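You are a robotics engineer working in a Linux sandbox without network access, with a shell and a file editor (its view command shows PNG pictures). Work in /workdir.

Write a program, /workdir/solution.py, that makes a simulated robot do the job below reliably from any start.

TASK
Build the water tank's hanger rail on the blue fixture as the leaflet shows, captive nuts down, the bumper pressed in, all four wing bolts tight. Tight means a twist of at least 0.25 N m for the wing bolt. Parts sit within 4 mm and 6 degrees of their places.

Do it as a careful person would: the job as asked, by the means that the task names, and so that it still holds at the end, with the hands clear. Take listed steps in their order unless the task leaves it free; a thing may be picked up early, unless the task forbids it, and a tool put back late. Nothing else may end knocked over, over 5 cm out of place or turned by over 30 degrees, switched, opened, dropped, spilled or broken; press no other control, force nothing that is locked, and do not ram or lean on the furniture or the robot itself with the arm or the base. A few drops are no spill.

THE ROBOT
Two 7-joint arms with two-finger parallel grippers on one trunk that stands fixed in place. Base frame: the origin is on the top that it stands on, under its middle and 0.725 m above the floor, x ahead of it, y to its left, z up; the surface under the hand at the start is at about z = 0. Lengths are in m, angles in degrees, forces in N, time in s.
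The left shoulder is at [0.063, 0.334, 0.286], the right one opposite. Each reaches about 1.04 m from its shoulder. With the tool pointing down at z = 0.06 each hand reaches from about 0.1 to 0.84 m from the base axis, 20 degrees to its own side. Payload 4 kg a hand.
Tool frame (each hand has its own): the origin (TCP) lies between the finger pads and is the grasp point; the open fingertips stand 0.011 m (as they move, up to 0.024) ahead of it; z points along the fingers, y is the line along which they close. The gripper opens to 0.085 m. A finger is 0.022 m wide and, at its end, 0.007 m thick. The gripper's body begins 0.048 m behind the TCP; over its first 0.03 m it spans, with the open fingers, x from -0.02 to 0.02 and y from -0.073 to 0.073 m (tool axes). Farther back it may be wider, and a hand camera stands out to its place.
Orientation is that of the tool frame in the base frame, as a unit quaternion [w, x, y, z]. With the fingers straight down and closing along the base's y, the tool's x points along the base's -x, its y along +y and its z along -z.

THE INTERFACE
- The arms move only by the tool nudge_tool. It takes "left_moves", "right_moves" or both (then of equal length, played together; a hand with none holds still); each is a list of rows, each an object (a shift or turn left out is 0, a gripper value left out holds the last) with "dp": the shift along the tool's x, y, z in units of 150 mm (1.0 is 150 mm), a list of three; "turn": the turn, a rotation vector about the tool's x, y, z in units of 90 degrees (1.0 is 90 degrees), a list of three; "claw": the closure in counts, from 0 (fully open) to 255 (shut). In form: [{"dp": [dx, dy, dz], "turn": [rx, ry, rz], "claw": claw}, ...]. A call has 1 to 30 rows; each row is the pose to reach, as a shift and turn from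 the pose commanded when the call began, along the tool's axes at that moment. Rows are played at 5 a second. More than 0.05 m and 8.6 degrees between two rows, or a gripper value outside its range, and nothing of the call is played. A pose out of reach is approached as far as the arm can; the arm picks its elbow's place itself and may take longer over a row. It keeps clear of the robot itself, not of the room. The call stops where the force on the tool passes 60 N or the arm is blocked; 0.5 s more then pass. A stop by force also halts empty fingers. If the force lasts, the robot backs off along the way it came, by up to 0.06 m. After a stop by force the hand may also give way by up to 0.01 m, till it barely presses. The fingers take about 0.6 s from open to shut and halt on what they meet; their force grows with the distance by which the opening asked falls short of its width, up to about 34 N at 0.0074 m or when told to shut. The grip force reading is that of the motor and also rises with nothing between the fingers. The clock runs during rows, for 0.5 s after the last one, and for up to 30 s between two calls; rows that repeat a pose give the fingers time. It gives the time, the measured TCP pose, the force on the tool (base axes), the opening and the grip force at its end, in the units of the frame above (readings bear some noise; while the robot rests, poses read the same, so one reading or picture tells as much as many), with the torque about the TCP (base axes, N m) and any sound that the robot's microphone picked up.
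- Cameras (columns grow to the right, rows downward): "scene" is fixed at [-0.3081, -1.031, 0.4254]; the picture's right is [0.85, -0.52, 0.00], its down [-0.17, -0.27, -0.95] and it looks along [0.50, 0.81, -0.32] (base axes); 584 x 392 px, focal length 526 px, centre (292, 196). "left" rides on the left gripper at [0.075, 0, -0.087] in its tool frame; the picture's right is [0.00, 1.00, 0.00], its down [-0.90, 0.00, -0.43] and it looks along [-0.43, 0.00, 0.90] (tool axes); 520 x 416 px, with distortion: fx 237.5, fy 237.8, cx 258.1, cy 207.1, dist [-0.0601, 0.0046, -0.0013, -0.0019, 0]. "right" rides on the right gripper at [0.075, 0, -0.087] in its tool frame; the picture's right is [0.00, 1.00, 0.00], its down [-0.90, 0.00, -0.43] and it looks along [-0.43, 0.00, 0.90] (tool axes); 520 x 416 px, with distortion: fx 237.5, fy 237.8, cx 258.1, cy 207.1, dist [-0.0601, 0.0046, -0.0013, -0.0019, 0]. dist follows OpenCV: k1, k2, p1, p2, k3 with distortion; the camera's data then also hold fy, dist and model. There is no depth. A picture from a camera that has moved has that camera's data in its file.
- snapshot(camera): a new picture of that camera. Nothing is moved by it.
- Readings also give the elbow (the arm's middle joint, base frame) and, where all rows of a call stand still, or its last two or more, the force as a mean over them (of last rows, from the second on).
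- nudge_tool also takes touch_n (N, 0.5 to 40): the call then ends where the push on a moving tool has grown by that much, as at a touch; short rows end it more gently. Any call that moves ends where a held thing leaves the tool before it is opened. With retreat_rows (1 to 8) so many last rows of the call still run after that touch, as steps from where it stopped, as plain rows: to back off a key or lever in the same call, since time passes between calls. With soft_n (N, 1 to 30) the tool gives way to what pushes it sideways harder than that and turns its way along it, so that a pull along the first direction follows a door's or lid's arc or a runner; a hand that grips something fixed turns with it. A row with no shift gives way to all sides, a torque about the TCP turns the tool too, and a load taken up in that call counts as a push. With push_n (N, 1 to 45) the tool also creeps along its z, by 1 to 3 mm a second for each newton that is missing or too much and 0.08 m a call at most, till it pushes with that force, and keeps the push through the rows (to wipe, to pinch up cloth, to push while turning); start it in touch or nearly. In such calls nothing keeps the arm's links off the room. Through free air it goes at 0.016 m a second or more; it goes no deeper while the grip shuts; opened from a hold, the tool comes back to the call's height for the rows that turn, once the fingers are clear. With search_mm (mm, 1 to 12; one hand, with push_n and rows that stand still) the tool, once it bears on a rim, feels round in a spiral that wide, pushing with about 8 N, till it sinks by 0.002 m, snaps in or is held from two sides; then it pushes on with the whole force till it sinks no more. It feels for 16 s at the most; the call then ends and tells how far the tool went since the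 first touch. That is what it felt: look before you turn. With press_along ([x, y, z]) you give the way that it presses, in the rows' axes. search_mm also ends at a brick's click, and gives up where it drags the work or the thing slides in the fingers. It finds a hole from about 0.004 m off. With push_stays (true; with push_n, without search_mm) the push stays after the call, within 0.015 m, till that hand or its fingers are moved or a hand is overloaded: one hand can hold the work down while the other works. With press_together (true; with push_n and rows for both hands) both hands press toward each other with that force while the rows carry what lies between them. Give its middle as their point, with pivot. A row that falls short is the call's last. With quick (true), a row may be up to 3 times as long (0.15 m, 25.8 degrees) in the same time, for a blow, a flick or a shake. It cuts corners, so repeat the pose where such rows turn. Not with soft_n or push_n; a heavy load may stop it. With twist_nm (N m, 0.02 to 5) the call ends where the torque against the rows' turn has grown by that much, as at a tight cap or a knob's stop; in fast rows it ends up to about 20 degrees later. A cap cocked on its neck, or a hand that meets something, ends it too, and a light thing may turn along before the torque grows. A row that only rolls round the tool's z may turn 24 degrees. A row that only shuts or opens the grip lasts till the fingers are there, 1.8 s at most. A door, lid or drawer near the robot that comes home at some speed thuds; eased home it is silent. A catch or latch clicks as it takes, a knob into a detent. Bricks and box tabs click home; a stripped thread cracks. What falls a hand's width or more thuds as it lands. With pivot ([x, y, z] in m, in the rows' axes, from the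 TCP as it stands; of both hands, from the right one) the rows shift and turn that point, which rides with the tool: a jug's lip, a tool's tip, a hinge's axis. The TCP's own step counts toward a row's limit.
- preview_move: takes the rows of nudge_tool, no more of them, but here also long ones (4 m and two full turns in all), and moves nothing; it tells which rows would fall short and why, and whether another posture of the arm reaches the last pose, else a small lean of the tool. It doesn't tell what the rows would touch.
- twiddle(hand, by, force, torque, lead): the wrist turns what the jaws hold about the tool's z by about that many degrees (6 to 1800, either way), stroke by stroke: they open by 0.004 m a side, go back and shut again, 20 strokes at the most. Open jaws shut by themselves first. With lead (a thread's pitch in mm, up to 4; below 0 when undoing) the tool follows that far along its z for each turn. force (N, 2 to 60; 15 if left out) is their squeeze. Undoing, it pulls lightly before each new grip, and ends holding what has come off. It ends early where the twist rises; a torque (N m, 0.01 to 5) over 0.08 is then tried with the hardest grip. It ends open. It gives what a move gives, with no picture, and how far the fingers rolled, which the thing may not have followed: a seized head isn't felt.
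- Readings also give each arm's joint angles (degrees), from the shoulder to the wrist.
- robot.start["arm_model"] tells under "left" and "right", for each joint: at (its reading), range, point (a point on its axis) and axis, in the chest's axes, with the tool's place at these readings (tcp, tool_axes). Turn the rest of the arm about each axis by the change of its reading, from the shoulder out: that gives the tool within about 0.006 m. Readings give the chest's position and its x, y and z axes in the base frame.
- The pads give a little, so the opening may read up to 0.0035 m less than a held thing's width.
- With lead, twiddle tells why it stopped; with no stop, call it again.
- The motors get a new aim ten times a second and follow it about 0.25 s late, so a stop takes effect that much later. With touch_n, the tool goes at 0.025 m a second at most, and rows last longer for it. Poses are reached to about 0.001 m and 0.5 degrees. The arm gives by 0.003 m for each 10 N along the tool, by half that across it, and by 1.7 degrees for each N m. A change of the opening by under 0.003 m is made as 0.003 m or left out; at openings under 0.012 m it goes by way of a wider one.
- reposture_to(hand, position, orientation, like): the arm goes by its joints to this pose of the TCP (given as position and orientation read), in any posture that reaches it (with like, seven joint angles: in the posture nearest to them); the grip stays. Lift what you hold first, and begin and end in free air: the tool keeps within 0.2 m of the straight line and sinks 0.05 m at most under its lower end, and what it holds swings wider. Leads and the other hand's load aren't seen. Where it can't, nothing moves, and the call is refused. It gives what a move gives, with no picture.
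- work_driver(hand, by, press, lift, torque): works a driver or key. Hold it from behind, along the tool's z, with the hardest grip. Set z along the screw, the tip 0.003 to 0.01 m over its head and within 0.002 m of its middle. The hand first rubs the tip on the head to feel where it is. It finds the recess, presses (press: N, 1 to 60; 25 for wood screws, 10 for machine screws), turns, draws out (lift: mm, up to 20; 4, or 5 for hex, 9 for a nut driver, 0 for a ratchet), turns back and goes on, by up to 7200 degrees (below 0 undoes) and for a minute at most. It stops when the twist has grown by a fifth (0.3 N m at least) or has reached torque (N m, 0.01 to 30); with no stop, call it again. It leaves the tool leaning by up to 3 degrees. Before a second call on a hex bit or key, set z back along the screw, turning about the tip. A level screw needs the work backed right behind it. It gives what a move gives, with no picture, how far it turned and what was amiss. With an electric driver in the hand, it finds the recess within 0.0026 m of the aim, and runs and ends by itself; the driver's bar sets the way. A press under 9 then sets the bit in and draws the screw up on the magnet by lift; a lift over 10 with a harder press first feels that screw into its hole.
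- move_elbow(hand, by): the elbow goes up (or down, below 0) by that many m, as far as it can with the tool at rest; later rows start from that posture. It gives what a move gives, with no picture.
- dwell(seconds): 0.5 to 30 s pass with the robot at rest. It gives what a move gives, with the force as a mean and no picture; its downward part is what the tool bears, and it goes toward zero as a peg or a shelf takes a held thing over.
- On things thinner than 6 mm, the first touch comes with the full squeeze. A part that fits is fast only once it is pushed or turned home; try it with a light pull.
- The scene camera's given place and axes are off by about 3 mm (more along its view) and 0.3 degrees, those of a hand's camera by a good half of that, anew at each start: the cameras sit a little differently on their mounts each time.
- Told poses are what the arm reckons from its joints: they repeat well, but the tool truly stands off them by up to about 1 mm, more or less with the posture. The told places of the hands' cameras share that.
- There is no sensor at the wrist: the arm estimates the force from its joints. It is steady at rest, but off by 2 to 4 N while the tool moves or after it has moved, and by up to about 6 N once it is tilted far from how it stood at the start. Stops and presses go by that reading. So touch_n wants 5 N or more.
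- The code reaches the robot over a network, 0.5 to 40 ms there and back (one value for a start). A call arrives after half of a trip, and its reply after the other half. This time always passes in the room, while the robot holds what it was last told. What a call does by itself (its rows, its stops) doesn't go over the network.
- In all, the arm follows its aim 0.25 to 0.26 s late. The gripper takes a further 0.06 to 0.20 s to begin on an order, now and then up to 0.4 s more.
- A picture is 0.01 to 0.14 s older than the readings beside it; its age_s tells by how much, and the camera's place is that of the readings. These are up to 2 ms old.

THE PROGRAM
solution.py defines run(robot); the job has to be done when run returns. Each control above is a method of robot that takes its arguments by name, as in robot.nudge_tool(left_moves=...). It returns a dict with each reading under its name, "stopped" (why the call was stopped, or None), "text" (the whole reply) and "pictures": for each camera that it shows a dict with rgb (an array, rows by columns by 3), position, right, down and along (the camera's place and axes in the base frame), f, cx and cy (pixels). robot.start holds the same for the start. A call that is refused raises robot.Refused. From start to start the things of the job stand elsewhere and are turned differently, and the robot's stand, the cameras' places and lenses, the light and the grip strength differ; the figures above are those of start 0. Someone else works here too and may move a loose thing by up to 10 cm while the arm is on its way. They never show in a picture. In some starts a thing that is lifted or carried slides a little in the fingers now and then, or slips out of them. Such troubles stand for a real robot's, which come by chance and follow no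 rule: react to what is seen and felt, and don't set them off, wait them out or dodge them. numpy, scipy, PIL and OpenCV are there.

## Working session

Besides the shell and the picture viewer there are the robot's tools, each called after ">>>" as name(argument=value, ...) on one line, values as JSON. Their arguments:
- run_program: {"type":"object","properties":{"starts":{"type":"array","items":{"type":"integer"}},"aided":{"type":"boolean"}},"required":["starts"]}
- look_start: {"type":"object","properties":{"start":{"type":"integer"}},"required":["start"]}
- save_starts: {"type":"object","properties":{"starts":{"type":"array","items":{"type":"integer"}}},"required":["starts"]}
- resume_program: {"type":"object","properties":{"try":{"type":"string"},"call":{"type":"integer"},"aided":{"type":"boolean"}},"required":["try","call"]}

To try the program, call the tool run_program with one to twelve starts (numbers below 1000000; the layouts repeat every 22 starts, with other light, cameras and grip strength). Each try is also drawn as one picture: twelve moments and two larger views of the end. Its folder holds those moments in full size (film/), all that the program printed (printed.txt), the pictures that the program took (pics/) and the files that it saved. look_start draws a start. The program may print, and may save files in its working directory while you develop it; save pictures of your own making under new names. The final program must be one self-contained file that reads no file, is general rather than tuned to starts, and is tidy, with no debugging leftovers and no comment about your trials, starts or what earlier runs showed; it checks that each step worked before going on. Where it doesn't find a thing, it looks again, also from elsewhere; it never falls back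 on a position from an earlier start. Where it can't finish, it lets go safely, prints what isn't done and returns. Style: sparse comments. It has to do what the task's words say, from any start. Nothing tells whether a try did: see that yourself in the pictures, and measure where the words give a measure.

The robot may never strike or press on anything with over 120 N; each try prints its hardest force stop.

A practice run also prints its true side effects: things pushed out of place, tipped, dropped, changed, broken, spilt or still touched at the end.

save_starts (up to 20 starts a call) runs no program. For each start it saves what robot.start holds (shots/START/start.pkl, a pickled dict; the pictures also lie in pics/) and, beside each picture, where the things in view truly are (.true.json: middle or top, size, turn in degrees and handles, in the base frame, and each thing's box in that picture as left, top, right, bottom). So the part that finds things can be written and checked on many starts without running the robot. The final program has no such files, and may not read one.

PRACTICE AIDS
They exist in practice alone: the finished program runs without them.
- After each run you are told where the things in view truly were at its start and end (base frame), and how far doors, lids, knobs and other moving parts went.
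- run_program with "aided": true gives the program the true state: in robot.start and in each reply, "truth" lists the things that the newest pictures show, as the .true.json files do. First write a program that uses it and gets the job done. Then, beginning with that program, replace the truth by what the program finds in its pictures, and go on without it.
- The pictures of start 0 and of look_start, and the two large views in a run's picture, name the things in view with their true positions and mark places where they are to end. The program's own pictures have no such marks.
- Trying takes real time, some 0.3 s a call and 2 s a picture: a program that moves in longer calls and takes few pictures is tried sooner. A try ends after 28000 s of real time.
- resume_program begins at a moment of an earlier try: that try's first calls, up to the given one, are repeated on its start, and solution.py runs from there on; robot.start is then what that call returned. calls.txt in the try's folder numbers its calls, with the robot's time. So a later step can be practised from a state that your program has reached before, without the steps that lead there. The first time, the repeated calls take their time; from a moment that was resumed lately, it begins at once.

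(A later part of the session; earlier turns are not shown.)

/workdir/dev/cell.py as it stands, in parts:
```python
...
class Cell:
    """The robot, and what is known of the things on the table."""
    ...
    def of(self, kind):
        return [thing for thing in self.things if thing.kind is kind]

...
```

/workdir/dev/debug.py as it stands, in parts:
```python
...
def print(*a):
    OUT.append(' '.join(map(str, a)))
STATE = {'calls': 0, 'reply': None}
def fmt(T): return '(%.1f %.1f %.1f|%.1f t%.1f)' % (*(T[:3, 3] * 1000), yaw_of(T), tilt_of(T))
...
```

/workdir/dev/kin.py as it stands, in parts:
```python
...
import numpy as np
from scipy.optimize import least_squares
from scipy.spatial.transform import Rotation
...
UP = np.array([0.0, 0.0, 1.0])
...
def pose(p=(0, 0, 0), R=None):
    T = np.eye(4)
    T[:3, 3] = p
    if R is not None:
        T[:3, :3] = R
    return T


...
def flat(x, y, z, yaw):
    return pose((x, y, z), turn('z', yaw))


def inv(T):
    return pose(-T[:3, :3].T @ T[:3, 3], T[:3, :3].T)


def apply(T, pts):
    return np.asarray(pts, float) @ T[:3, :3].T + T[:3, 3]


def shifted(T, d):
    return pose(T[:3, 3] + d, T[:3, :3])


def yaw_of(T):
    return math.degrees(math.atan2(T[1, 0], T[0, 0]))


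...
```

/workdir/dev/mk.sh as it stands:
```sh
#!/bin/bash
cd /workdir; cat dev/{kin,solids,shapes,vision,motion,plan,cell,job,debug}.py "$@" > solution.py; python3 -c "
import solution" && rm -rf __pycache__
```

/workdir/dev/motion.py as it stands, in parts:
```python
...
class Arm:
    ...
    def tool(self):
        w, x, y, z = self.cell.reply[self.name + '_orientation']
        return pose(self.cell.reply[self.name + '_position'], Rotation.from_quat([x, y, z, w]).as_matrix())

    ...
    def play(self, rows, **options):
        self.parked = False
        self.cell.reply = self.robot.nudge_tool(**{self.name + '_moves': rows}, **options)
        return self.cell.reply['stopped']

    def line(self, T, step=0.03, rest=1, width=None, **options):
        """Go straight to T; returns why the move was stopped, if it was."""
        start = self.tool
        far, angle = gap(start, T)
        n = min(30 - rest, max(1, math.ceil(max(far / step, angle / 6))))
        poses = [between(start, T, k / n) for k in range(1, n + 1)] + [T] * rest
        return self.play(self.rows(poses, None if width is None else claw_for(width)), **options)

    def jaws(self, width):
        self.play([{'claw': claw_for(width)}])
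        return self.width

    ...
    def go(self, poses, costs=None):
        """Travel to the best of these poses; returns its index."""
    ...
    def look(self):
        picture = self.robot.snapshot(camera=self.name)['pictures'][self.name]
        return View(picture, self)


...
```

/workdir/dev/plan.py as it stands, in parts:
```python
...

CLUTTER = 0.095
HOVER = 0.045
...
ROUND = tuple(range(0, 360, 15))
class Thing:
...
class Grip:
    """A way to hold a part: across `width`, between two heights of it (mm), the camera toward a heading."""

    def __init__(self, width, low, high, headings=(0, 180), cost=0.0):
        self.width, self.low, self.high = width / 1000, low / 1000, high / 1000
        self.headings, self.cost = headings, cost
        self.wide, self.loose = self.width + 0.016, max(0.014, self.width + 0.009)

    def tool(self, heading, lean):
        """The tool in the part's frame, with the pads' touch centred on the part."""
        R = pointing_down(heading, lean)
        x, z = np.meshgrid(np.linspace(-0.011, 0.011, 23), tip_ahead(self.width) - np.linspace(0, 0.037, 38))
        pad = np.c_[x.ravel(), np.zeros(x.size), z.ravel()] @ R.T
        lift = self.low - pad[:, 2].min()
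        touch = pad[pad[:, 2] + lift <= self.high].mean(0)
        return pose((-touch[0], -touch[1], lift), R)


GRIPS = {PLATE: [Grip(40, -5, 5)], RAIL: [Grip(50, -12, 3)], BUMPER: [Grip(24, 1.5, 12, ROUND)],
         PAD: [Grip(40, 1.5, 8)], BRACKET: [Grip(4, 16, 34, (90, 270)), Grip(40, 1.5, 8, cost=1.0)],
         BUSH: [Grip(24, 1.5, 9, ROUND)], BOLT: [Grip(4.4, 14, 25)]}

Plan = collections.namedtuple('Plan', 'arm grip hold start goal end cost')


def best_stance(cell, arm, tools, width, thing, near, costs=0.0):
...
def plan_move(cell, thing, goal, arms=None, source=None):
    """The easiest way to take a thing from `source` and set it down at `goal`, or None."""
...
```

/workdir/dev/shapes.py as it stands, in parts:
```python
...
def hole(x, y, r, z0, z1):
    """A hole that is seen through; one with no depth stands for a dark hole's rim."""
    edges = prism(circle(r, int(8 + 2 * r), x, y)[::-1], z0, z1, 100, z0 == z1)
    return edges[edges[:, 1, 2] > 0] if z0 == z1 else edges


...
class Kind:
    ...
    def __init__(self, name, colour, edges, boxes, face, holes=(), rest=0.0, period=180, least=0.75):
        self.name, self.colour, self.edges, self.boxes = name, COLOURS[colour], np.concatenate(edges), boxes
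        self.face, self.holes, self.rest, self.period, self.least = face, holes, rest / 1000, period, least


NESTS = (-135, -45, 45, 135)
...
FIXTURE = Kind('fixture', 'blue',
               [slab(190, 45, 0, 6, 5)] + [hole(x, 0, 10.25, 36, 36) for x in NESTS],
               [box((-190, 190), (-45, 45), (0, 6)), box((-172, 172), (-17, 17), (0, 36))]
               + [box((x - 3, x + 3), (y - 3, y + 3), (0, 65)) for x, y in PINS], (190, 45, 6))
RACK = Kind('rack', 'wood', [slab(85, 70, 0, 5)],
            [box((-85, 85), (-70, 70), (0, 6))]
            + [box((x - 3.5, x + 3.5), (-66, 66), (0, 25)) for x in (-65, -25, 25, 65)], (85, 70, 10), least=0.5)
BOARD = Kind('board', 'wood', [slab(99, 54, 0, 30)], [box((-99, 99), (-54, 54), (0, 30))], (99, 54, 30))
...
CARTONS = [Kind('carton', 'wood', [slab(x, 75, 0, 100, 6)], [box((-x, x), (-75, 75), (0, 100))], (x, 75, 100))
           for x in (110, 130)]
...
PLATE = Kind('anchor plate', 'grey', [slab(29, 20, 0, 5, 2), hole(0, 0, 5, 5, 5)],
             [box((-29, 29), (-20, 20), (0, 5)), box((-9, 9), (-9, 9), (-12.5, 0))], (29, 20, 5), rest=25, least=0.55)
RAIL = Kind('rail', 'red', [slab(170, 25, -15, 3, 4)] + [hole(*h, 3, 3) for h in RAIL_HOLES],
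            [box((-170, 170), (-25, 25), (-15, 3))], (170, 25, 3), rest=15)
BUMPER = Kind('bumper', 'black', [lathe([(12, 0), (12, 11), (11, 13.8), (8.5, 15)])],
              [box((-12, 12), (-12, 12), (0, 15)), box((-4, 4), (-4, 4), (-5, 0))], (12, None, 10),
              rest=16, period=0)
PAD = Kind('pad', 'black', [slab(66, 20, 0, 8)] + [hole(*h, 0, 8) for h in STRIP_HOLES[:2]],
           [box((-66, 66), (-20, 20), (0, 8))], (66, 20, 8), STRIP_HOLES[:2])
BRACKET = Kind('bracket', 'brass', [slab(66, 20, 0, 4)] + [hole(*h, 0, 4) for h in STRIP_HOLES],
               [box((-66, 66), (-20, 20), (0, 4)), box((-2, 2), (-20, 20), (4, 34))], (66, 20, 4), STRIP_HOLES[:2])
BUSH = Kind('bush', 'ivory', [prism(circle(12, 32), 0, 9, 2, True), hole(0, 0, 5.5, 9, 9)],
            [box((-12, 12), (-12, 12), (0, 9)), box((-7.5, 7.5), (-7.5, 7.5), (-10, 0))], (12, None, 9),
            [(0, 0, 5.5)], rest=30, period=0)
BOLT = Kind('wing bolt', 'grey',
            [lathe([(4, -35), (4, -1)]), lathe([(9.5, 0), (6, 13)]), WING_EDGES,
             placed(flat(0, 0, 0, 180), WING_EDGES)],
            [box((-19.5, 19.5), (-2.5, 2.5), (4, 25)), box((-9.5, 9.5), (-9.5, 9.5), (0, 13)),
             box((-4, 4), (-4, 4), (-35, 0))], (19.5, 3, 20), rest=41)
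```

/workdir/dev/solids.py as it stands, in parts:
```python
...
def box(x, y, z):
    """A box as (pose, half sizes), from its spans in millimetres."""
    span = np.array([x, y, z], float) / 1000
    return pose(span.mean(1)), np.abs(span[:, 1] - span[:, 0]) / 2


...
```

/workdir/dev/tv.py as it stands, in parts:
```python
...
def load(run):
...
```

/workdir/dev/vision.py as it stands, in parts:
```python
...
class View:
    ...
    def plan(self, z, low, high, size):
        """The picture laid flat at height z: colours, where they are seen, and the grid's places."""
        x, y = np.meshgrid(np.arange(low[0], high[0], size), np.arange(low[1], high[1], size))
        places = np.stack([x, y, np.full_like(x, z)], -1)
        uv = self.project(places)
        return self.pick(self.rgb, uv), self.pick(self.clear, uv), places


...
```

>>> resume_program(try="012_start21", call=429)

```text
start 21: the program ran to its end; ended at 878 s after 101 calls; force stops 0; side effects: none; picture: runs/015_start21/film.png
truly, at the start (base frame, m): welded anchor plate middle [0.071, 0.577, 0.021], turned -83.0 degrees; welded anchor plate middle [0.082, 0.488, 0.021], turned -83.0 degrees; welded anchor plate middle [0.15, 0.587, 0.021], turned -83.0 degrees; welded anchor plate middle [0.161, 0.498, 0.021], turned -83.0 degrees; channel rail middle [0.352, 0.249, 0.009], turned -97.0 degrees; rubber pad middle [0.294, 0.549, 0.004], turned -73.0 degrees; strap bracket middle [0.316, -0.097, 0.017], turned -85.0 degrees; rubber pad middle [0.4, 0.52, 0.004], turned -103.0 degrees; strap bracket middle [0.391, -0.09, 0.017], turned -79.0 degrees; flanged bush middle [0.135, -0.076, 0.03], turned -88.0 degrees; flanged bush middle [0.137, -0.129, 0.03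], turned -88.0 degrees; flanged bush middle [0.139, -0.183, 0.03], turned -88.0 degrees; flanged bush middle [0.141, -0.237, 0.03], turned -88.0 degrees; wing bolt middle [0.197, -0.073, 0.036], turned -88.0 degrees; wing bolt middle [0.199, -0.127, 0.036], turned -88.0 degrees; wing bolt middle [0.201, -0.181, 0.036], turned -88.0 degrees
truly, at the end (base frame, m): channel rail middle [0.21, 0.215, 0.04], turned -90.0 degrees; rubber pad middle [0.21, 0.305, 0.053], turned -87.0 degrees; strap bracket middle [0.211, 0.125, 0.074], turned -90.0 degrees; rubber pad middle [0.21, 0.125, 0.053], turned 90.0 degrees; strap bracket middle [0.21, 0.305, 0.074], turned -87.0 degrees; flanged bush middle [0.211, 0.079, 0.061], turned -161.0 degrees; flanged bush middle [0.21, 0.169, 0.061], turned -142.0 degrees; flanged bush middle [0.213, 0.259, 0.061], turned -120.0 degrees; flanged bush middle [0.208, 0.35, 0.061], turned -109.0 degrees; wing bolt middle [0.21, 0.08, 0.073], turned -45.0 degrees; wing bolt middle [0.21, 0.169, 0.073], turned -45.0 degrees; wing bolt middle [0.2, -0.182, 0.036], turned -88.0 degrees; wing bolt middle [0.209, 0.35, 0.073], turned 150.0 degrees; rubber bumper middle [0.21, 0.215, 0.054], turned -74.0 degrees; parts board middle [0.168, -0.155, 0.015], turned -88.0 degrees; leaflet middle [0.549, 0.139, 0.133], turned -90.0 degrees
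```

```bash
cd /workdir; cut -c1-900 runs/015_start21/out.txt
```

```text
  c430 t878 repos r  p[300.5, 0.2, 199.9] f[1.0, 2.0, -1.0] m[-0.05, 0.36, -0.02] w14.1 g0  
joints [  55.2   20.1    1.9  102.9   -0.8   57.  -143. ]
{'stopped': None, 'text': 'every row is in reach', 'every row is in reach': '', 'pictures': {}}
* z 0.05 y -0.1 ['0: -', '-90: -', '-135: 0.10 is at the shoulder', '-180: 0.12 is at the shoulder', '-225: 0.33 is at the shoulder']
* z 0.05 y 0.0 ['0: -', "-90: 0.08 t the robot's body", "-135: 0.07 t the robot's body", "-180: 0.26 t the robot's body", '-225: 0.33 is at the shoulder']
* z 0.05 y 0.08 ['0: -', '-90: -', "-135: 0.10 t the robot's body", '-180: 0.33 is at the shoulder', '-225: 0.33 is at the shoulder']
* z 0.05 y 0.17 ['0: -', '-90: -', "-135: 0.17 t the robot's body", '-180: 0.33 is at the shoulder', '-225: 0.33 is at the shoulder']
* z 0.05 y 0.26 ['0: 0.14 meet the other arm', '-90: 0.14 meet the other arm', "-135: 0.21 t the robot's body", '-180: 0.33 is at the shoulder', '-225: 0.33 is at the shoulder']
* z 0.116 y -0.1 ['0: -', '-90: -', '-135: -', '-180: -', '-225: 0.33 is at the shoulder']
* z 0.116 y 0.0 ['0: -', '-90: -', '-135: -', "-180: 0.27 t the robot's body", '-225: 0.33 is at the shoulder']
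* z 0.116 y 0.08 ['0: -', '-90: -', "-135: 0.10 t the robot's body", '-180: 0.33 is at the shoulder', '-225: 0.33 is at the shoulder']
* z 0.116 y 0.17 ['0: -', '-90: -', "-135: 0.19 t the robot's body", '-180: 0.33 is at the shoulder', '-225: 0.33 is at the shoulder']
* z 0.116 y 0.26 ['0: 0.13 meet the other arm', '-90: 0.13 meet the other arm', "-135: 0.20 t the robot's body", '-180: 0.33 is at the shoulder', '-225: 0.33 is at the shoulder']
* z 0.2 y -0.1 ['0: -', '-90: -', '-135: -', "-180: 0.21 t the robot's body", '-225: 0.33 is at the shoulder']
* z 0.2 y 0.0 ['0: -', '-90: -', '-135: -', "-180: 0.27 t the robot's body", '-225: 0.33 is at the shoulder']
* z 0.2 y 0.08 ['0: -', '-90: -', "-135: 0.09 t the robot's body", '-180: 0.33 is at the shoulder', '-225: 0.33 is at the shoulder']
* z 0.2 y 0.17 ['0: -', '-90: -', "-135: 0.19 t the robot's body", '-180: 0.33 is at the shoulder', '-225: 0.33 is at the shoulder']
* z 0.2 y 0.26 ['0: 0.15 meet the other arm', '-90: 0.14 meet the other arm', "-135: 0.20 t the robot's body", '-180: 0.33 is at the shoulder', '-225: 0.33 is at the shoulder']
* z 0.3 y -0.1 ['0: -', '-90: -', '-135: -', "-180: 0.22 t the robot's body", '-225: 0.33 is at the shoulder']
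* z 0.3 y 0.0 ['0: -', '-90: -', '-135: -', "-180: 0.26 t the robot's body", '-225: 0.33 is at the shoulder']
* z 0.3 y 0.08 ['0: -', '-90: -', "-135: 0.08 t the robot's body", '-180: 0.33 is at the shoulder', '-225: 0.33 is at the shoulder']
* z 0.3 y 0.17 ['0: -', '-90: -', "-135: 0.19 t the robot's body", '-180: 0.33 is at the shoulder', '-225: 0.33 is at the shoulder']
* z 0.3 y 0.26 ['0: 0.12 meet the other arm', '-90: 0.10 meet the other arm', '-135: 0.33 is at the shoulder', '-180: 0.33 is at the shoulder', '-225: 0.33 is at the shoulder']
```

```bash
cd /workdir; python3 - <<'E'
import pickle,numpy as np
P=pickle.load(open('runs/012_start21/points.pkl','rb'))[429]
print(P['model']['right']['range'])
E
sed -i 's/T = flat(0.2108, 0.1708, 0.078, -45)/XX/' /tmp/x.py
cat > /tmp/x.py <<'E'
RESUME = ('012_start21', 429)
def resumed(cell):
    L, R = cell.arms
    T = flat(0.2105, 0.1705, 0.078, 135)
    grip = GRIPS[BOLT][0]
    R.jaws(0.05)
    aim = T @ grip.tool(0, 0)
    R.go([shifted(aim, 0.05 * UP)])
    R.look()
    print('joints', R.joints)
    R.jaws(0.02)
    R.line(aim, step=0.004, touch_n=10)
    R.look()
    for k in range(18):
        R.jaws(0)
        rows = [{'turn': [0, 0, 22.5 * j / 90]} for j in range(1, 9)]
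        stopped = R.play(rows + rows[-1:], twist_nm=0.3, push_n=4)
        R.look()
        t = [t for t in STATE['truth'] if t['name'] == 'wing bolt' and abs(t['centre'][1] - 0.17) < 0.01]
        print('* stroke', k, stopped, fmt(R.tool), [(a['centre'], a['yaw']) for a in t])
        if stopped: break
        z = R.tool[2, 3]
        R.jaws(0.048)
        back = pose((aim[0, 3], aim[1, 3], z + 0.009), R.tool[:3, :3])
        R.line(back, rest=0)
        R.play([{'turn': [0, 0, -22.5 * j / 90]} for j in range(1, 9)])
        R.line(pose((aim[0, 3], aim[1, 3], z), aim[:3, :3]))
E
dev/mk.sh /tmp/x.py
```

```text
[[-175.0, 175.0], [-126.0, 126.0], [-175.0, 175.0], [2.0, 145.0], [-175.0, 175.0], [-117.0, 117.0], [-175.0, 175.0]]
```

>>> resume_program(try="012_start21", call=429, aided=true)

```text
start 21: the program ran to its end; ended at 1055 s after 93 calls; force stops 0; side effects: th bolt1 is still touched; picture: runs/016_start21/film.png
truly, at the start (base frame, m): welded anchor plate middle [0.071, 0.577, 0.021], turned -83.0 degrees; welded anchor plate middle [0.082, 0.488, 0.021], turned -83.0 degrees; welded anchor plate middle [0.15, 0.587, 0.021], turned -83.0 degrees; welded anchor plate middle [0.161, 0.498, 0.021], turned -83.0 degrees; channel rail middle [0.352, 0.249, 0.009], turned -97.0 degrees; rubber pad middle [0.294, 0.549, 0.004], turned -73.0 degrees; strap bracket middle [0.316, -0.097, 0.017], turned -85.0 degrees; rubber pad middle [0.4, 0.52, 0.004], turned -103.0 degrees; strap bracket middle [0.391, -0.09, 0.017], turned -79.0 degrees; flanged bush middle [0.135, -0.076, 0.03], turned -88.0 degrees; flanged bush middle [0.137, -0.129, 0.03], turned -88.0 degrees; flanged bush middle [0.139, -0.183, 0.03], turned -88.0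 degrees; flanged bush middle [0.141, -0.237, 0.03], turned -88.0 degrees; wing bolt middle [0.197, -0.073, 0.036], turned -88.0 degrees; wing bolt middle [0.199, -0.127, 0.036], turned -88.0 degrees; wing bolt middle [0.201, -0.181, 0.036], turned -88.0 degrees
truly, at the end (base frame, m): welded anchor plate middle [0.21, 0.26, 0.037], turned 90.0 degrees; channel rail middle [0.21, 0.215, 0.04], turned -90.0 degrees; rubber pad middle [0.21, 0.305, 0.053], turned -87.0 degrees; strap bracket middle [0.211, 0.125, 0.074], turned -90.0 degrees; rubber pad middle [0.21, 0.125, 0.053], turned 90.0 degrees; strap bracket middle [0.21, 0.305, 0.074], turned -88.0 degrees; flanged bush middle [0.21, 0.17, 0.06], turned -142.0 degrees; flanged bush middle [0.212, 0.26, 0.061], turned -121.0 degrees; flanged bush middle [0.209, 0.35, 0.061], turned -107.0 degrees; wing bolt middle [0.21, 0.08, 0.073], turned -45.0 degrees; wing bolt middle [0.211, 0.17, 0.064], turned -73.0 degrees; wing bolt middle [0.2, -0.182, 0.036], turned -88.0 degrees; wing bolt middle [0.209, 0.35, 0.073], turned 149.0 degrees; rubber bumper middle [0.21, 0.215, 0.054], turned -74.0 degrees; parts board middle [0.116, 0.538, 0.012], turned -83.0 degrees; leaflet middle [0.549, 0.139, 0.133], turned -90.0 degrees
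```

```bash
cd /workdir; cut -c1-330 $(ls -d runs/* | tail -1)/out.txt | awk 'NR<22 || /stroke|twist/'
```

```text
  c430 t875 nudge r  p[215.1, 347.0, 166.1] f[0.0, 1.0, -2.0] m[0.04, 0.17, 0.06] w49.9 g0  
  c431 t884 repos r  p[210.8, 170.5, 166.1] f[2.0, 1.0, -0.0] m[0.07, 0.34, -0.12] w49.9 g0  
joints [71.3 36.2 -3.1 82.3  2.  61.8 60.3]
  c433 t885 nudge r  p[210.8, 170.5, 166.1] f[2.0, 1.0, -0.0] m[0.05, 0.34, -0.14] w20.0 g0  
  c434 t888 nudge r {'touch_n': 10} p[210.3, 170.5, 117.2] f[1.0, -0.0, 2.0] m[0.43, 0.09, 0.06] w20.0 g0  
  c436 t889 nudge r  p[209.6, 170.3, 117.4] f[-2.0, -2.0, 2.0] m[0.53, 0.01, 0.01] w4.5 g34  
  c437 t894 nudge r {'twist_nm': 0.3, 'push_n': 4} p[210.7, 169.6, 116.5] f[-0.0, -4.0, 4.0] m[0.37, 0.1, 0.12] w4.5 g34  
* stroke 0 None (210.7 169.6 116.5|-44.8 t179.7) [([0.211, 0.17, 0.072], 135.0)]
  c439 t896 nudge r  p[210.8, 169.7, 116.5] f[0.0, -0.0, 1.0] m[0.4, 0.11, 0.08] w48.3 g0  
  c440 t897 nudge r  p[210.4, 171.7, 123.1] f[-0.0, -2.0, -4.0] m[0.61, 0.0, 0.04] w48.3 g0  
  c441 t900 nudge r  p[210.4, 171.2, 123.2] f[-1.0, 1.0, -1.0] m[0.19, -0.13, 0.11] w48.3 g0  
  c442 t901 nudge r  p[210.9, 170.6, 116.7] f[0.0, 2.0, 1.0] m[0.05, -0.01, 0.1] w48.3 g0  
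  c443 t902 nudge r  p[210.1, 170.7, 116.8] f[-1.0, 0.0, 1.0] m[0.18, -0.08, 0.04] w4.5 g33  
  c444 t908 nudge r {'twist_nm': 0.3, 'push_n': 4} p[210.6, 169.8, 116.0] f[-0.0, -4.0, 5.0] m[0.3, 0.06, 0.01] w4.5 g34  
* stroke 1 None (210.6 169.8 116.0|-45.0 t180.0) [([0.211, 0.17, 0.071], -45.0)]
  c446 t910 nudge r  p[210.6, 169.7, 116.0] f[-0.0, -1.0, 1.0] m[0.31, 0.04, -0.02] w48.0 g0  
  c447 t910 nudge r  p[209.6, 171.2, 122.8] f[-0.0, -1.0, -3.0] m[0.32, -0.01, -0.07] w48.0 g0  
  c448 t913 nudge r  p[211.1, 171.6, 122.9] f[1.0, 0.0, -2.0] m[0.16, 0.2, 0.08] w48.0 g0  
  c449 t914 nudge r  p[209.7, 170.8, 115.8] f[0.0, 0.0, 2.0] m[0.12, 0.08, 0.18] w48.0 g0  
  c450 t915 nudge r  p[209.8, 170.9, 115.7] f[0.0, 0.0, 2.0] m[0.07, 0.07, 0.16] w4.5 g34  
  c451 t921 nudge r {'twist_nm': 0.3, 'push_n': 4} p[211.0, 169.5, 115.1] f[3.0, -2.0, 3.0] m[0.13, 0.24, 0.1] w4.5 g33  
* stroke 2 None (211.0 169.5 115.1|-45.5 t179.9) [([0.211, 0.17, 0.071], 135.0)]
  c458 t934 nudge r {'twist_nm': 0.3, 'push_n': 4} p[210.6, 169.7, 114.8] f[1.0, -3.0, 3.0] m[0.32, 0.21, 0.03] w4.5 g34  
* stroke 3 None (210.6 169.7 114.8|-45.0 t179.9) [([0.211, 0.17, 0.07], -45.0)]
  c465 t947 nudge r {'twist_nm': 0.3, 'push_n': 4} p[210.7, 170.5, 113.9] f[-1.0, -2.0, 5.0] m[0.54, 0.31, 0.02] w4.5 g33  
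* stroke 4 None (210.7 170.5 113.9|-45.5 t179.8) [([0.211, 0.17, 0.069], 135.0)]
  c472 t962 nudge r {'twist_nm': 0.3, 'push_n': 4} p[210.3, 169.8, 113.1] f[2.0, 0.0, 4.0] m[0.47, 0.23, -0.1] w4.5 g33  
* stroke 5 None (210.3 169.8 113.1|-45.4 t179.9) [([0.211, 0.17, 0.068], -45.0)]
  c479 t975 nudge r {'twist_nm': 0.3, 'push_n': 4} p[210.5, 170.0, 112.8] f[1.0, -5.0, 5.0] m[0.41, 0.3, 0.06] w4.5 g34  
* stroke 6 None (210.5 170.0 112.8|-45.0 t179.7) [([0.21, 0.17, 0.068], 135.0)]
  c486 t989 nudge r {'twist_nm': 0.3, 'push_n': 4} p[210.1, 170.0, 111.6] f[1.0, -1.0, 5.0] m[0.16, 0.15, -0.1] w4.5 g34  
* stroke 7 None (210.1 170.0 111.6|-45.2 t179.9) [([0.211, 0.17, 0.067], -45.0)]
  c493 t1003 nudge r {'twist_nm': 0.3, 'push_n': 4} p[210.7, 169.7, 111.6] f[2.0, -2.0, 4.0] m[0.37, 0.18, 0.0] w4.5 g33  
* stroke 8 None (210.7 169.7 111.6|-45.1 t179.9) [([0.211, 0.17, 0.066], 135.0)]
  c500 t1016 nudge r {'twist_nm': 0.3, 'push_n': 4} p[210.4, 169.8, 110.6] f[2.0, -2.0, 4.0] m[0.12, 0.18, 0.09] w4.5 g33  
* stroke 9 None (210.4 169.8 110.6|-45.4 t179.8) [([0.211, 0.17, 0.065], -45.0)]
  c507 t1030 nudge r {'twist_nm': 0.3, 'push_n': 4} p[210.4, 170.5, 109.8] f[1.0, -1.0, 4.0] m[0.06, 0.02, 0.07] w4.5 g33  
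* stroke 10 None (210.4 170.5 109.8|-44.9 t180.0) [([0.211, 0.17, 0.065], 135.0)]
  c514 t1044 nudge r {'twist_nm': 0.3, 'push_n': 4} p[210.1, 170.7, 108.7] f[0.0, -1.0, 6.0] m[0.1, 0.14, 0.01] w4.5 g34  
* stroke 11 None (210.1 170.7 108.7|-45.0 t180.0) [([0.211, 0.17, 0.064], -45.0)]
  c521 t1054 nudge r {'twist_nm': 0.3, 'push_n': 4} p[210.2, 171.1, 109.1] f[-0.0, 1.0, -0.0] m[0.08, -0.24, -0.07] w4.5 g34 STOP stopped in row 2 (right hand): the torque grew by the amount asked; the commanded pose is now the measured one stopped in row 2 (right hand): the torque grew by the amount asked; the commanded pose is
* stroke 12 stopped in row 2 (right hand): the torque grew by the amount asked; the commanded pose is now the measured one (210.2 171.1 109.1|107.6 t179.8) [([0.211, 0.17, 0.064], -73.0)]
```

```bash
cd /workdir; tail -3 runs/016_start21/calls.txt | cut -c1-200; python3 - <<'E'
import pickle
L=pickle.load(open('runs/016_start21/log.pkl','rb'))
for t in L[-1]['truth']:
    if 'bolt' in t['name']: print(t)
E
cat > /tmp/x.py <<'E'
RESUME = ('012_start21', 429)
def resumed(cell):
    L, R = cell.arms
    for k in range(30):
        rows = [{'turn': [0, 0, 4 / 90]}] * 3
        stopped = R.play(rows)
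        R.look()
        t = [t for t in STATE['truth'] if t['name'] == 'wing bolt' and abs(t['centre'][1] - 0.17) < 0.01]
        r = cell.reply
        print('* stroke', k, stopped, '%.1f' % yaw_of(R.tool), t[0]['yaw'], t[0]['centre'][2], r['right_torque'], R.width, r['right_grasp_force'], [v for k, v in r.items() if 'sound' in k or 'heard' in k])
E
dev/mk.sh /tmp/x.py
```

```text
520 1052.8 s nudge_tool
521 1054.5 s nudge_tool
522 1054.5 s snapshot
{'name': 'wing bolt', 'centre': [0.21, 0.08, 0.073], 'size': [0.039, 0.019, 0.06], 'yaw': -45.0, 'tilt': 0, 'foot_top_z': [0.043, 0.103]}
{'name': 'wing bolt', 'centre': [0.211, 0.17, 0.064], 'size': [0.039, 0.019, 0.06], 'yaw': -73.0, 'tilt': 0, 'foot_top_z': [0.034, 0.094]}
{'name': 'wing bolt', 'centre': [0.2, -0.182, 0.036], 'size': [0.039, 0.019, 0.06], 'yaw': -88.0, 'tilt': 0, 'foot_top_z': [0.006, 0.066]}
{'name': 'wing bolt', 'centre': [0.209, 0.35, 0.073], 'size': [0.039, 0.019, 0.06], 'yaw': 149.0, 'tilt': 0, 'foot_top_z': [0.043, 0.103]}
```

>>> resume_program(try="016_start21", call=521, aided=true)

```text
start 21: the program ran to its end; ended at 1089 s after 60 calls; force stops 0; side effects: th bolt1 is still touched; picture: runs/017_start21/film.png
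truly, at the start (base frame, m): welded anchor plate middle [0.071, 0.577, 0.021], turned -83.0 degrees; welded anchor plate middle [0.082, 0.488, 0.021], turned -83.0 degrees; welded anchor plate middle [0.15, 0.587, 0.021], turned -83.0 degrees; welded anchor plate middle [0.161, 0.498, 0.021], turned -83.0 degrees; channel rail middle [0.352, 0.249, 0.009], turned -97.0 degrees; rubber pad middle [0.294, 0.549, 0.004], turned -73.0 degrees; strap bracket middle [0.316, -0.097, 0.017], turned -85.0 degrees; rubber pad middle [0.4, 0.52, 0.004], turned -103.0 degrees; strap bracket middle [0.391, -0.09, 0.017], turned -79.0 degrees; flanged bush middle [0.135, -0.076, 0.03], turned -88.0 degrees; flanged bush middle [0.137, -0.129, 0.03], turned -88.0 degrees; flanged bush middle [0.139, -0.183, 0.03], turned -88.0 degrees; flanged bush middle [0.141, -0.237, 0.03], turned -88.0 degrees; wing bolt middle [0.197, -0.073, 0.036], turned -88.0 degrees; wing bolt middle [0.199, -0.127, 0.036], turned -88.0 degrees; wing bolt middle [0.201, -0.181, 0.036], turned -88.0 degrees
truly, at the end (base frame, m): channel rail middle [0.21, 0.215, 0.04], turned -90.0 degrees; rubber pad middle [0.211, 0.305, 0.053], turned -88.0 degrees; strap bracket middle [0.209, 0.125, 0.074], turned -91.0 degrees; rubber pad middle [0.209, 0.125, 0.053], turned 90.0 degrees; strap bracket middle [0.21, 0.305, 0.074], turned -89.0 degrees; flanged bush middle [0.209, 0.08, 0.06], turned -161.0 degrees; flanged bush middle [0.21, 0.17, 0.06], turned -143.0 degrees; flanged bush middle [0.212, 0.26, 0.061], turned -122.0 degrees; flanged bush middle [0.21, 0.35, 0.061], turned -107.0 degrees; wing bolt middle [0.21, 0.08, 0.073], turned -45.0 degrees; wing bolt middle [0.21, 0.17, 0.064],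 turned -137.0 degrees; wing bolt middle [0.2, -0.182, 0.036], turned -88.0 degrees; wing bolt middle [0.21, 0.35, 0.073], turned 149.0 degrees; rubber bumper middle [0.21, 0.215, 0.054], turned -75.0 degrees; parts board middle [0.116, 0.538, 0.012], turned -83.0 degrees; leaflet middle [0.549, 0.139, 0.133], turned -90.0 degrees
```

```bash
cd /workdir; cut -c1-230 $(ls -d runs/* | tail -1)/out.txt | awk '/stroke|ound|rack|Trace|Error/'
```

```text
* stroke 0 None 105.3 -74.0 0.064 [0.55, 0.21, 0.63] 0.0048 34.0 []
* stroke 1 None 101.4 -74.0 0.064 [0.23, -0.09, 0.77] 0.0061 35.7 []
* stroke 2 None 97.3 -75.0 0.064 [0.17, -0.03, 0.75] 0.0072 36.8 []
* stroke 3 None 93.5 -76.0 0.064 [0.51, 0.04, 0.79] 0.0083 37.1 []
* stroke 4 None 89.6 -77.0 0.064 [0.5, -0.13, 0.79] 0.0096 36.7 []
* stroke 5 None 85.5 -78.0 0.064 [-0.16, -0.27, 0.75] 0.0112 36.8 []
* stroke 6 None 81.6 -79.0 0.064 [-0.07, 0.06, 0.79] 0.0125 37.4 []
* stroke 7 None 78.0 -80.0 0.064 [0.47, 0.1, 0.83] 0.0136 36.6 []
* stroke 8 None 73.9 -81.0 0.064 [0.0, -0.19, 0.94] 0.0147 36.5 []
* stroke 9 None 70.0 -82.0 0.064 [0.02, -0.26, 1.01] 0.0163 36.7 []
* stroke 10 None 66.2 -83.0 0.064 [0.21, -0.15, 1.0] 0.0176 37.0 []
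* stroke 11 None 62.5 -86.0 0.064 [0.48, -0.05, 1.1] 0.0184 37.3 []
* stroke 12 None 58.4 -88.0 0.064 [0.58, -0.14, 1.18] 0.0192 36.3 []
* stroke 13 None 54.5 -90.0 0.064 [0.5, 0.01, 1.2] 0.0208 36.4 []
* stroke 14 None 50.8 -92.0 0.064 [0.55, 0.21, 1.28] 0.0216 37.0 []
* stroke 15 None 46.8 -95.0 0.064 [-0.43, 0.18, 1.36] 0.0221 36.3 []
* stroke 16 None 42.8 -98.0 0.064 [-0.22, -0.03, 1.49] 0.0227 36.9 []
* stroke 17 None 39.0 -100.0 0.064 [-0.25, 0.07, 1.52] 0.024 36.5 []
* stroke 18 None 35.2 -103.0 0.064 [-0.33, 0.12, 1.6] 0.0253 37.2 []
* stroke 19 None 31.5 -105.0 0.064 [-0.46, 0.09, 1.92] 0.0259 36.5 []
* stroke 20 None 27.7 -107.0 0.064 [-0.41, 0.29, 2.05] 0.0272 37.2 []
* stroke 21 None 23.8 -111.0 0.064 [0.52, 0.04, 2.15] 0.0275 37.0 []
* stroke 22 None 20.2 -114.0 0.064 [-0.12, 0.05, 1.98] 0.0285 37.0 []
* stroke 23 None 16.2 -117.0 0.064 [-0.68, 0.3, 2.16] 0.0288 36.9 []
* stroke 24 None 12.7 -120.0 0.064 [0.26, -0.05, 2.44] 0.0291 36.9 []
* stroke 25 None 8.7 -123.0 0.064 [0.78, -0.14, 2.51] 0.0296 36.7 []
* stroke 26 None 4.8 -127.0 0.064 [0.24, -0.23, 2.5] 0.0301 36.6 []
* stroke 27 None 1.1 -130.0 0.064 [0.39, -0.02, 2.65] 0.0304 37.4 []
* stroke 28 None -2.8 -134.0 0.064 [0.28, -0.11, 2.78] 0.0307 36.9 []
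* stroke 29 None -6.5 -137.0 0.064 [0.07, 0.12, 3.01] 0.0312 36.7 []
```

```bash
cd /workdir; grep -n -A26 "plan bumper" runs/012_start21/out.txt | cut -c1-420; grep -n -B8 -A3 "left the tool" runs/012_start21/out.txt | cut -c1-300; cat dev/tp.py
```

```text
157:* [c156 p38] plan bumper right lean 0 grip 24 from (352.3 -234.1 16.0|0.0 t0.0) to (209.8 215.0 44.0|0.2 t0.0) cost 0.7
158-  c157 t396 nudge r  p[212.5, 213.7, 94.2] f[0.0, 2.0, -1.0] m[-0.1, 0.09, -0.04] w40.8 g0  
159-  c158 t397 nudge r  p[213.2, 214.0, 129.9] f[1.0, -0.0, -1.0] m[0.15, 0.17, -0.15] w40.8 g0  
160-  c159 t401 repos r  p[352.7, -234.0, 162.4] f[1.0, 2.0, -1.0] m[-0.1, 0.17, -0.11] w40.8 g0  
161-  c160 t402 nudge r  p[352.0, -234.9, 86.0] f[1.0, 1.0, 0.0] m[0.0, 0.24, -0.04] w40.8 g0  
162-* [c161 p39] refit bumper (352.7 -233.4 16.0|0.0 t0.0) d(0.4 0.7 0.0|0.0 0.0 0.0) met 1.00 
163-  c162 t403 nudge r  p[352.9, -233.1, 64.2] f[0.0, 1.0, 0.0] m[0.09, -0.02, -0.01] w40.8 g0  
164-  c163 t404 nudge r {'touch_n': 10} p[352.4, -233.5, 41.7] f[1.0, -2.0, 1.0] m[0.42, 0.11, -0.05] w40.8 g0  
165-* [c164 p40] refit bumper (352.7 -233.9 16.0|0.0 t0.0) d(-0.1 -0.6 0.0|0.0 0.0 0.0) met 0.85 
166-  c165 t406 nudge r  p[352.5, -233.5, 41.8] f[1.0, -2.0, 2.0] m[0.41, 0.13, -0.05] w22.7 g36  
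167-  c166 t407 nudge r  p[352.5, -233.4, 87.3] f[1.0, -0.0, -2.0] m[0.17, 0.1, -0.19] w22.7 g36  
168-* [c167 p41] held bumper d(-0.2 -0.5 -0.2|-0.0 0.0 -0.0) met 0.50 
169-  c168 t408 nudge r  p[352.4, -233.4, 141.2] f[0.0, 0.0, -1.0] m[0.03, 0.03, -0.12] w22.7 g37  
170-  c169 t411 repos r  p[209.2, 215.1, 189.5] f[2.0, -0.0, -1.0] m[0.22, 0.18, -0.15] w22.7 g37  
171-  c170 t413 nudge r  p[210.2, 213.7, 115.0] f[1.0, 1.0, 0.0] m[-0.07, 0.13, 0.01] w22.7 g37  
172-* [c171 p42] held bumper d(-0.2 -0.9 -1.0|0.3 -0.1 -0.0) met 0.41 
173-* [c171 p42] refit fixture (209.8 215.0 0.0|90.1 t0.0) d(0.0 0.0 0.0|0.0 0.0 -0.0) met 1.00 
174-  c172 t414 nudge r  p[209.7, 215.8, 79.4] f[-0.0, 0.0, 1.0] m[-0.02, -0.15, -0.01] w23.7 g37  
175-  c173 t415 nudge r {'touch_n': 8} p[210.1, 215.1, 76.4] f[-1.0, 1.0, 0.0] m[0.01, -0.09, -0.05] w24.0 g37 STOP stopped in row 4 (right hand): the force on the tool changed by as much as was asked; the commanded pose now lies on the row's line, as far along as the tool got stopped in row 4 (right hand): the force on the tool changed by as much as was asked; the commanded pose now lies on the row's line, as far al
176-* [c173 p42] short 0.0066
177-  c174 t417 nudge r {'push_n': 30, 'search_mm': 4} p[209.6, 215.1, 74.3] f[-0.0, -0.0, 2.0] m[0.17, 0.04, -0.04] w24.0 g36 STOP stopped in row 3 (right hand): it sank and bears again, or is held from two sides; the commanded pose is now the measured one the right tool went since the first touch: [-0.0002, 0.0001, -0.0023]|heard: snap|stopped in row 3 (right hand): it sank and bears again, or is held from two side
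178-* [c174 p42] short 0.0045
179-  c175 t418 nudge r  p[209.6, 215.0, 74.1] f[-0.0, -0.0, 1.0] m[0.16, -0.01, -0.07] w33.6 g0  
180-  c176 t419 nudge r  p[210.1, 215.7, 118.7] f[-0.0, 1.0, -1.0] m[0.01, -0.02, -0.14] w33.6 g0  
181-* [c177 p43] refit bumper (209.6 213.3 44.5|0.2 t0.2) d(-0.2 -1.7 0.5|-0.1 -0.1 0.0) met 0.98 
182-* checkpoint 177
183-* checkpoint 177
476-  c411 t820 nudge r  p[221.6, 255.0, 157.3] f[-0.0, 0.0, 0.0] m[0.19, 0.11, -0.06] w20.0 g0  
477-  c412 t825 repos r  p[203.1, -229.5, 201.9] f[2.0, -0.0, 2.0] m[0.33, 0.35, -0.14] w20.0 g0  
478-  c413 t826 nudge r  p[202.7, -229.4, 126.7] f[1.0, -0.0, 0.0] m[0.19, 0.2, -0.02] w20.0 g0  
479-* [c414 p99] refit wing bolt (203.2 -235.6 41.0|92.3 t0.0) d(0.2 -0.6 0.0|0.0 0.0 -0.1) met 0.56 truth-est[7.8 316.6 37.0 y42]
480-  c415 t827 nudge r  p[202.4, -229.2, 104.8] f[0.0, -0.0, 1.0] m[0.25, 0.02, 0.06] w20.0 g0  
481-  c416 t829 nudge r {'touch_n': 10} p[203.6, -229.2, 81.6] f[1.0, -0.0, 2.0] m[0.37, 0.15, 0.06] w20.0 g0  
482-* [c417 p100] refit wing bolt (203.1 -235.8 41.0|93.1 t0.0) d(0.1 -0.8 0.0|0.0 0.0 0.6) met 0.43 truth-est[7.9 316.8 37.0 y41]
483-  c418 t830 nudge r  p[203.6, -229.2, 81.6] f[1.0, -0.0, 2.0] m[0.35, 0.17, 0.05] w4.5 g34  
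484:  c419 t831 nudge r  p[203.3, -228.8, 127.3] f[0.0, -1.0, -2.0] m[0.24, 0.16, -0.23] w0.0 g30 STOP stopped in row 4 (right hand): the held thing left the tool; the commanded pose is now the measured one stopped in row 4 (right hand): the held thing left the tool; the commanded pose is now the me
485-* [c420 p101] held wing bolt d(-0.0 1.2 -1.3|-0.4 -0.0 -0.0) met 0.14 truth-est[7.3 315.4 -8.7 y42]
486-  c421 t832 nudge r  p[202.8, -229.1, 185.6] f[0.0, -0.0, -1.0] m[0.21, 0.13, -0.16] w0.0 g30  
487-  c422 t839 repos r  p[214.2, 346.8, 232.1] f[1.0, -1.0, -2.0] m[0.41, 0.24, -0.09] w0.0 g30  
import pickle, json, sys, time
exec(''.join(open(f'/workdir/dev/{n}.py').read() for n in ('kin','solids','shapes','vision','motion','plan')))
class R: pass
class FakeCell:
    def __init__(s,n):
        s.robot=R(); s.robot.start=s.reply=pickle.load(open(f'/workdir/shots/{n}/start.pkl','rb'))
        s.arms=[Arm(s,h) for h in HANDS]
        th={}
        for c in ['scene','right','left']:
            for t in json.load(open(f'/workdir/shots/{n}/pics/000_{c}.true.json'))['things']: th[(t['name'],tuple(t['centre']))]=t
        th=list(th.values())
        s.y=0.215 if [t for t in th if 'rail' in t['name']][0]['centre'][1]>0 else -0.185
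        s.fix=flat(0.21,s.y,0,-90)
        s.things=[Thing(FIXTURE,s.fix)]
        for kind in (PLATE,RAIL,BUMPER,PAD,BRACKET,BUSH,BOLT):
            for t in th:
                if kind.name in t['name']: s.things.append(Thing(kind,flat(*t['centre'][:2],kind.rest,t['yaw'])))
        b=[t.T for t in s.things if t.kind is BUSH]
        if len(b)==4: s.things.append(Thing(BOARD,flat(*np.mean(b,0)[:2,3],0,yaw_of(b[0]))@pose((0,0.031,0))))
        b=[t.T for t in s.things if t.kind is PLATE]
        if len(b)>=3:
            loc=np.array([apply(inv(b[0]),T[:3,3]) for T in b]); c=(loc.max(0)+loc.min(0))/2
            s.things.append(Thing(RACK,b[0]@pose(c-[0,0,0.025])))
    def room(s):
        y=1000*s.y
        return [box((700, 900), (-1200, 1200), (0, 1500)), box((-500, 900), (y + 625, y + 800), (0, 1500)), box((-500, 900), (y - 900, y - 780), (0, 1500)),
                (pose((0.415, s.y, 0), turn('y', 27)) @ pose((0.05, 0, 0.16)), np.array([0.05, 0.24, 0.17])),
                box((480,700),(-1200,1200),(0,110))]
    def obstacles(s,but=None):
        return s.room()+[box((-300,900),(-1200,1200),(-100,0))]+[b for t in s.things if t is not but for b in t.boxes]
SEATS=[(PLATE,NESTS,36),(RAIL,(0,),41),(BUMPER,(0,),44),(PAD,(-90,90),44),(BRACKET,(-90,90),52),(BUSH,NESTS,56),(BOLT,NESTS,71)]
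def lean_of(p): return math.degrees(math.asin(np.clip(p.hold[2,0],-1,1)))
if __name__=='__main__':
  for n in map(int,sys.argv[1:]):
    c=FakeCell(n); t0=time.time(); o='%d %s'%(n,'A' if c.y<0 else 'B')
    for kind,xs,z in SEATS:
        o+=' '+kind.name.split()[-1][:3]+':'
        for t,x in zip([t for t in c.things if t.kind is kind],xs[::1 if c.y>0 else -1]):
            goal=c.fix@pose((x/1000,0,z/1000))
            p=plan_move(c,t,goal)
            o+='--,' if p is None else '%s%d%s,'%(p.arm.name[0],round(lean_of(p)),'' if p.grip is GRIPS[kind][0] else 'w')
            t.T=goal
    print(o,'%.0fs'%(time.time()-t0),flush=True)
```

```bash
cd /workdir; nproc; python3 - <<'E'
import re
def sub(f,a,b):
    s=open(f).read(); assert a in s,(f,a); open(f,'w').write(s.replace(a,b))
sub('dev/shapes.py','hole(x, 0, 10.25, 36, 36)','hole(x, 0, 10.25, 38, 38)')
sub('dev/shapes.py','box((-172, 172), (-17, 17), (0, 36))]','box((-172, 172), (-17, 17), (0, 41))]')
sub('dev/shapes.py','(y - 3, y + 3), (0, 65))','(y - 3, y + 3), (0, 68))')
sub('dev/kin.py','from scipy.optimize import least_squares','from scipy.optimize import linear_sum_assignment')
sub('dev/plan.py','CLUTTER = 0.095','CLUTTER = 0.105')
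sub('dev/plan.py','''    def __init__(self, width, low, high, headings=(0, 180), cost=0.0):
        self.width, self.low, self.high = width / 1000, low / 1000, high / 1000
''','''    def __init__(self, width, low, high, headings=(0, 180), cost=0.0, along=0.0):
        self.width, self.low, self.high, self.along = width / 1000, low / 1000, high / 1000, along / 1000
''')
sub('dev/plan.py','return pose((-touch[0], -touch[1], lift), R)','return pose((self.along - touch[0], -touch[1], lift), R)')
sub('dev/plan.py','''GRIPS = {PLATE: [Grip(40, -5, 5)], RAIL: [Grip(50, -12, 3)], BUMPER: [Grip(24, 1.5, 12, ROUND)],
         PAD: [Grip(40, 1.5, 8)], BRACKET: [Grip(4, 16, 34, (90, 270)), Grip(40, 1.5, 8, cost=1.0)],
         BUSH: [Grip(24, 1.5, 9, ROUND)], BOLT: [Grip(4.4, 14, 25)]}''','''GRIPS = {PLATE: [Grip(40, -5, 5)],
         RAIL: [Grip(50, -12, 3, cost=abs(x) / 8, along=x) for x in (0, 20, -20)],
         BUMPER: [Grip(24, 1.5, 12, ROUND)],
         PAD: [Grip(40, 1.5, 8, cost=abs(x) / 12, along=x) for x in (0, 25, -25, 52, -52)],
         BRACKET: [Grip(4, 14, 34, (90, 270))] + [Grip(40, 1.5, 4, cost=3, along=x) for x in (30, -30)],
         BUSH: [Grip(24, 1.5, 9, ROUND)],
         BOLT: [Grip(4.4, 14, 25)]}''')
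E
cat > dev/tp.py <<'E'
import pickle, json, sys, time, os
os.environ['OMP_NUM_THREADS']='1'
exec(''.join(open(f'/workdir/dev/{n}.py').read() for n in ('kin','solids','shapes','vision','motion','plan','cell')))
class R: pass
def fake(n):
    r=R(); r.start=pickle.load(open(f'/workdir/shots/{n}/start.pkl','rb'))
    s=Cell(r)
    th={}
    for c in ['scene','right','left']:
        for t in json.load(open(f'/workdir/shots/{n}/pics/000_{c}.true.json'))['things']: th[(t['name'],tuple(t['centre']))]=t
    th=list(th.values())
    y=0.215 if [t for t in th if 'rail' in t['name']][0]['centre'][1]>0 else -0.185
    s.fixture=Thing(FIXTURE,flat(0.21,y,0,90))
    s.things=[s.fixture,Thing(CARTONS[0],flat(0.566,y-0.423,0,-85)),Thing(CARTONS[1],flat(0.565,y+0.41,0,-92))]
    for kind in (PLATE,RAIL,BUMPER,PAD,BRACKET,BUSH,BOLT):
        for t in th:
            if kind.name in t['name']: s.things.append(Thing(kind,flat(*t['centre'][:2],kind.rest,t['yaw'])))
    b=[t.T for t in s.things if t.kind is BUSH]
    if len(b)==4: s.things.append(Thing(BOARD,flat(*np.mean(b,0)[:2,3],0,yaw_of(b[0]))@pose((0,0.031,0))))
    b=[t.T for t in s.things if t.kind is PLATE]
    if len(b)>=3:
        loc=np.array([apply(inv(b[0]),T[:3,3]) for T in b]); c=(loc.max(0)+loc.min(0))/2
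        s.things.append(Thing(RACK,b[0]@pose(c-[0,0,0.025])))
    return s
SEATS=[(PLATE,NESTS,41),(RAIL,(0,),46),(BUMPER,(0,),49),(PAD,(-90,90),49),(BRACKET,(-90,90),57),(BUSH,NESTS,61),(BOLT,NESTS,78)]
def lean_of(p): return math.degrees(math.asin(np.clip(p.hold[2,0],-1,1)))
def one(n):
    c=fake(n); t0=time.time(); o='%d %s'%(n,'A' if c.fixture.T[1,3]<0 else 'B')
    for kind,xs,z in SEATS:
        o+=' '+kind.name.split()[-1][:3]+':'
        goals=[c.fixture.T@pose((x/1000,0,z/1000)) for x in xs]
        while goals and [t for t in c.of(kind) if not t.seated]:
            loose=[t for t in c.of(kind) if not t.seated]
            P=[[plan_move(c,t,g) for g in goals] for t in loose]
            C=np.array([[p.cost if p else 50 for p in r] for r in P])
            I,J=linear_sum_assignment(C)
            i,j=max(zip(I,J),key=lambda ij:C[ij] if C[ij]<50 else -1)
            p=P[i][j]
            o+='--,' if p is None else '%s%d%s,'%(p.arm.name[0],round(lean_of(p)),'' if p.grip is GRIPS[kind][0] else '@%d'%(p.grip.along*1000))
            loose[i].T=goals.pop(j); loose[i].seated=True
    return o+' %.0fs'%(time.time()-t0)
if __name__=='__main__':
    from multiprocessing import Pool
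    for o in Pool().imap(one,map(int,sys.argv[1:])): print(o,flush=True)
E
python3 dev/tp.py $(seq 0 21)
```

```text
2
0 A pla:r-12,l-12,r0, rai:l0, bum: pad:l0@-25,l0, bra:r-22,r0, bus:r-30,r-22,r-12,r-12, bol:r-22,l22,r-12,r0, 9s
1 B pla:l-30,l-12,l0, rai:r0, bum: pad:l-30@-25,l-12, bra:l-30,r0, bus:l-12,r12,r0,l0, bol:r-12,l-12,r0,l0, 9s
2 B pla:l-37,l-30,l-12,l-12, rai:r0, bum: pad:l-12,--, bra:r0,r0, bus:r12,l-12,r0,l0, bol:l0,r0,r0, 9s
3 A pla:l-22,l0,l-12,r0, rai:l0, bum: pad:l0,--, bra:r0,--, bus:r-30,r-22,r-12,r-12, bol:r-22,r-12,r-12, 9s
4 B pla:l-37,l-30,l-12,l0, rai:r0, bum: pad:l0,--, bra:r-12,r0, bus:r12,l-12,r0,l0, bol:r0,r0,l0, 9s
5 A pla:l-22,l0,l0,r0, rai:l0, bum: pad:l0,--, bra:r-22@30,r0, bus:r-30,r-22,r-12,r0, bol:r-22,r-12,r-12, 9s
6 B pla:l-12, rai:r0, bum:r0, pad:l-37,l0, bra:r0,--, bus:r12,l-12,r0,l0, bol:r-12,r0,r0,l0, 8s
7 B pla:l-37,l-30,l-12,l-12, rai:r0, bum: pad:l-12,--, bra:r0,r0, bus:l-12,r12,r0,l0, bol:l-12,r0,l0, 10s
8 A pla:r-12,l-12,l0,r0, rai:l0, bum: pad:l0,--, bra:r-22,r0, bus:r-30,r-22,r-12,r-12, bol:r-22,r-12,r-12, 9s
9 B pla:l-37,l-30,l-12,l0, rai:r0, bum: pad:l0,--, bra:r-12,r0, bus:r12,l-12,r12,l0, bol:r-12,r0,r0, 11s
10 A pla:r12,l-12,l0,r0, rai:l0, bum: pad:l12,l0, bra:r-22,r0, bus:r-30,r-22,r-12,--, bol:r-30,r-22,r-12, 10s
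11 A pla:l-12,r0,l0,l-12, rai:l0, bum: pad:l0,--, bra:r-22,r0, bus:r-22,l22,r-12,r-12, bol:r-22,r-12,r-12, 9s
12 B pla:l-37,l-30,l-12,l0, rai:r0, bum: pad:l-37,l-12, bra:r0,r0, bus:r12,l0,r12,r0, bol:l0,r0,r0, 8s
13 A pla:l-22,l-12,r0,l0, rai:l0, bum: pad:l0,--, bra:r-22,r0, bus:r-30,r-22,r-12,r0, bol:r-30,r-22,r-12, 9s
14 B pla:l-30,l-12,l0, rai:r0, bum: pad:l-30@-52,l0, bra:r0,r0, bus:r12,l-12,r0,l0, bol:r-12,l0,r0,r0, 9s
15 A pla:r30,l-22,l-12, rai:l0, bum: pad:l0,l0, bra:r-22,r0, bus:r-30,r-22,r-12,r0, bol:r-30,r-22,r-12,r0, 7s
16 B pla:l-37,l-30,l-12,l0, rai:r0, bum: pad:r37,l-12, bra:r0,r0, bus:l-12,r12,r12,l0, bol:l0,r0,r0, 9s
17 A pla:l-12,r-12,r0,l-12, rai:l0, bum: pad:l0,l0, bra:r0,--, bus:r-30,r-22,r-12,r0, bol:r-22,r-12,r-12, 8s
18 B pla:l-37,l-30,l-12,l-12, rai:r0, bum: pad:l-37,l-12, bra:r0,r0, bus:r12,l-12,l0,r0, bol:r-12,l0,r0, 10s
19 A pla:l-12,r0,l0,--, rai:l0, bum: pad:l0,--, bra:r-22,r0, bus:r-30,r-22,r-12,r0, bol:r-22,r-12,r-12, 8s
20 A pla:l-22,l-12,r0,l0, rai:l0, bum: pad:l22@-52,l0, bra:r-22,r-12, bus:r-22,r-22,r-12,r0, bol:r-22,r-12,r0, 8s
21 B pla:l-37,l-30,l-12,l0, rai:r0, bum: pad:l-37,l0@-25, bra:r-12,r0, bus:r12,l-12,r12,l0, bol:l0,r-12,r0, 10s
```

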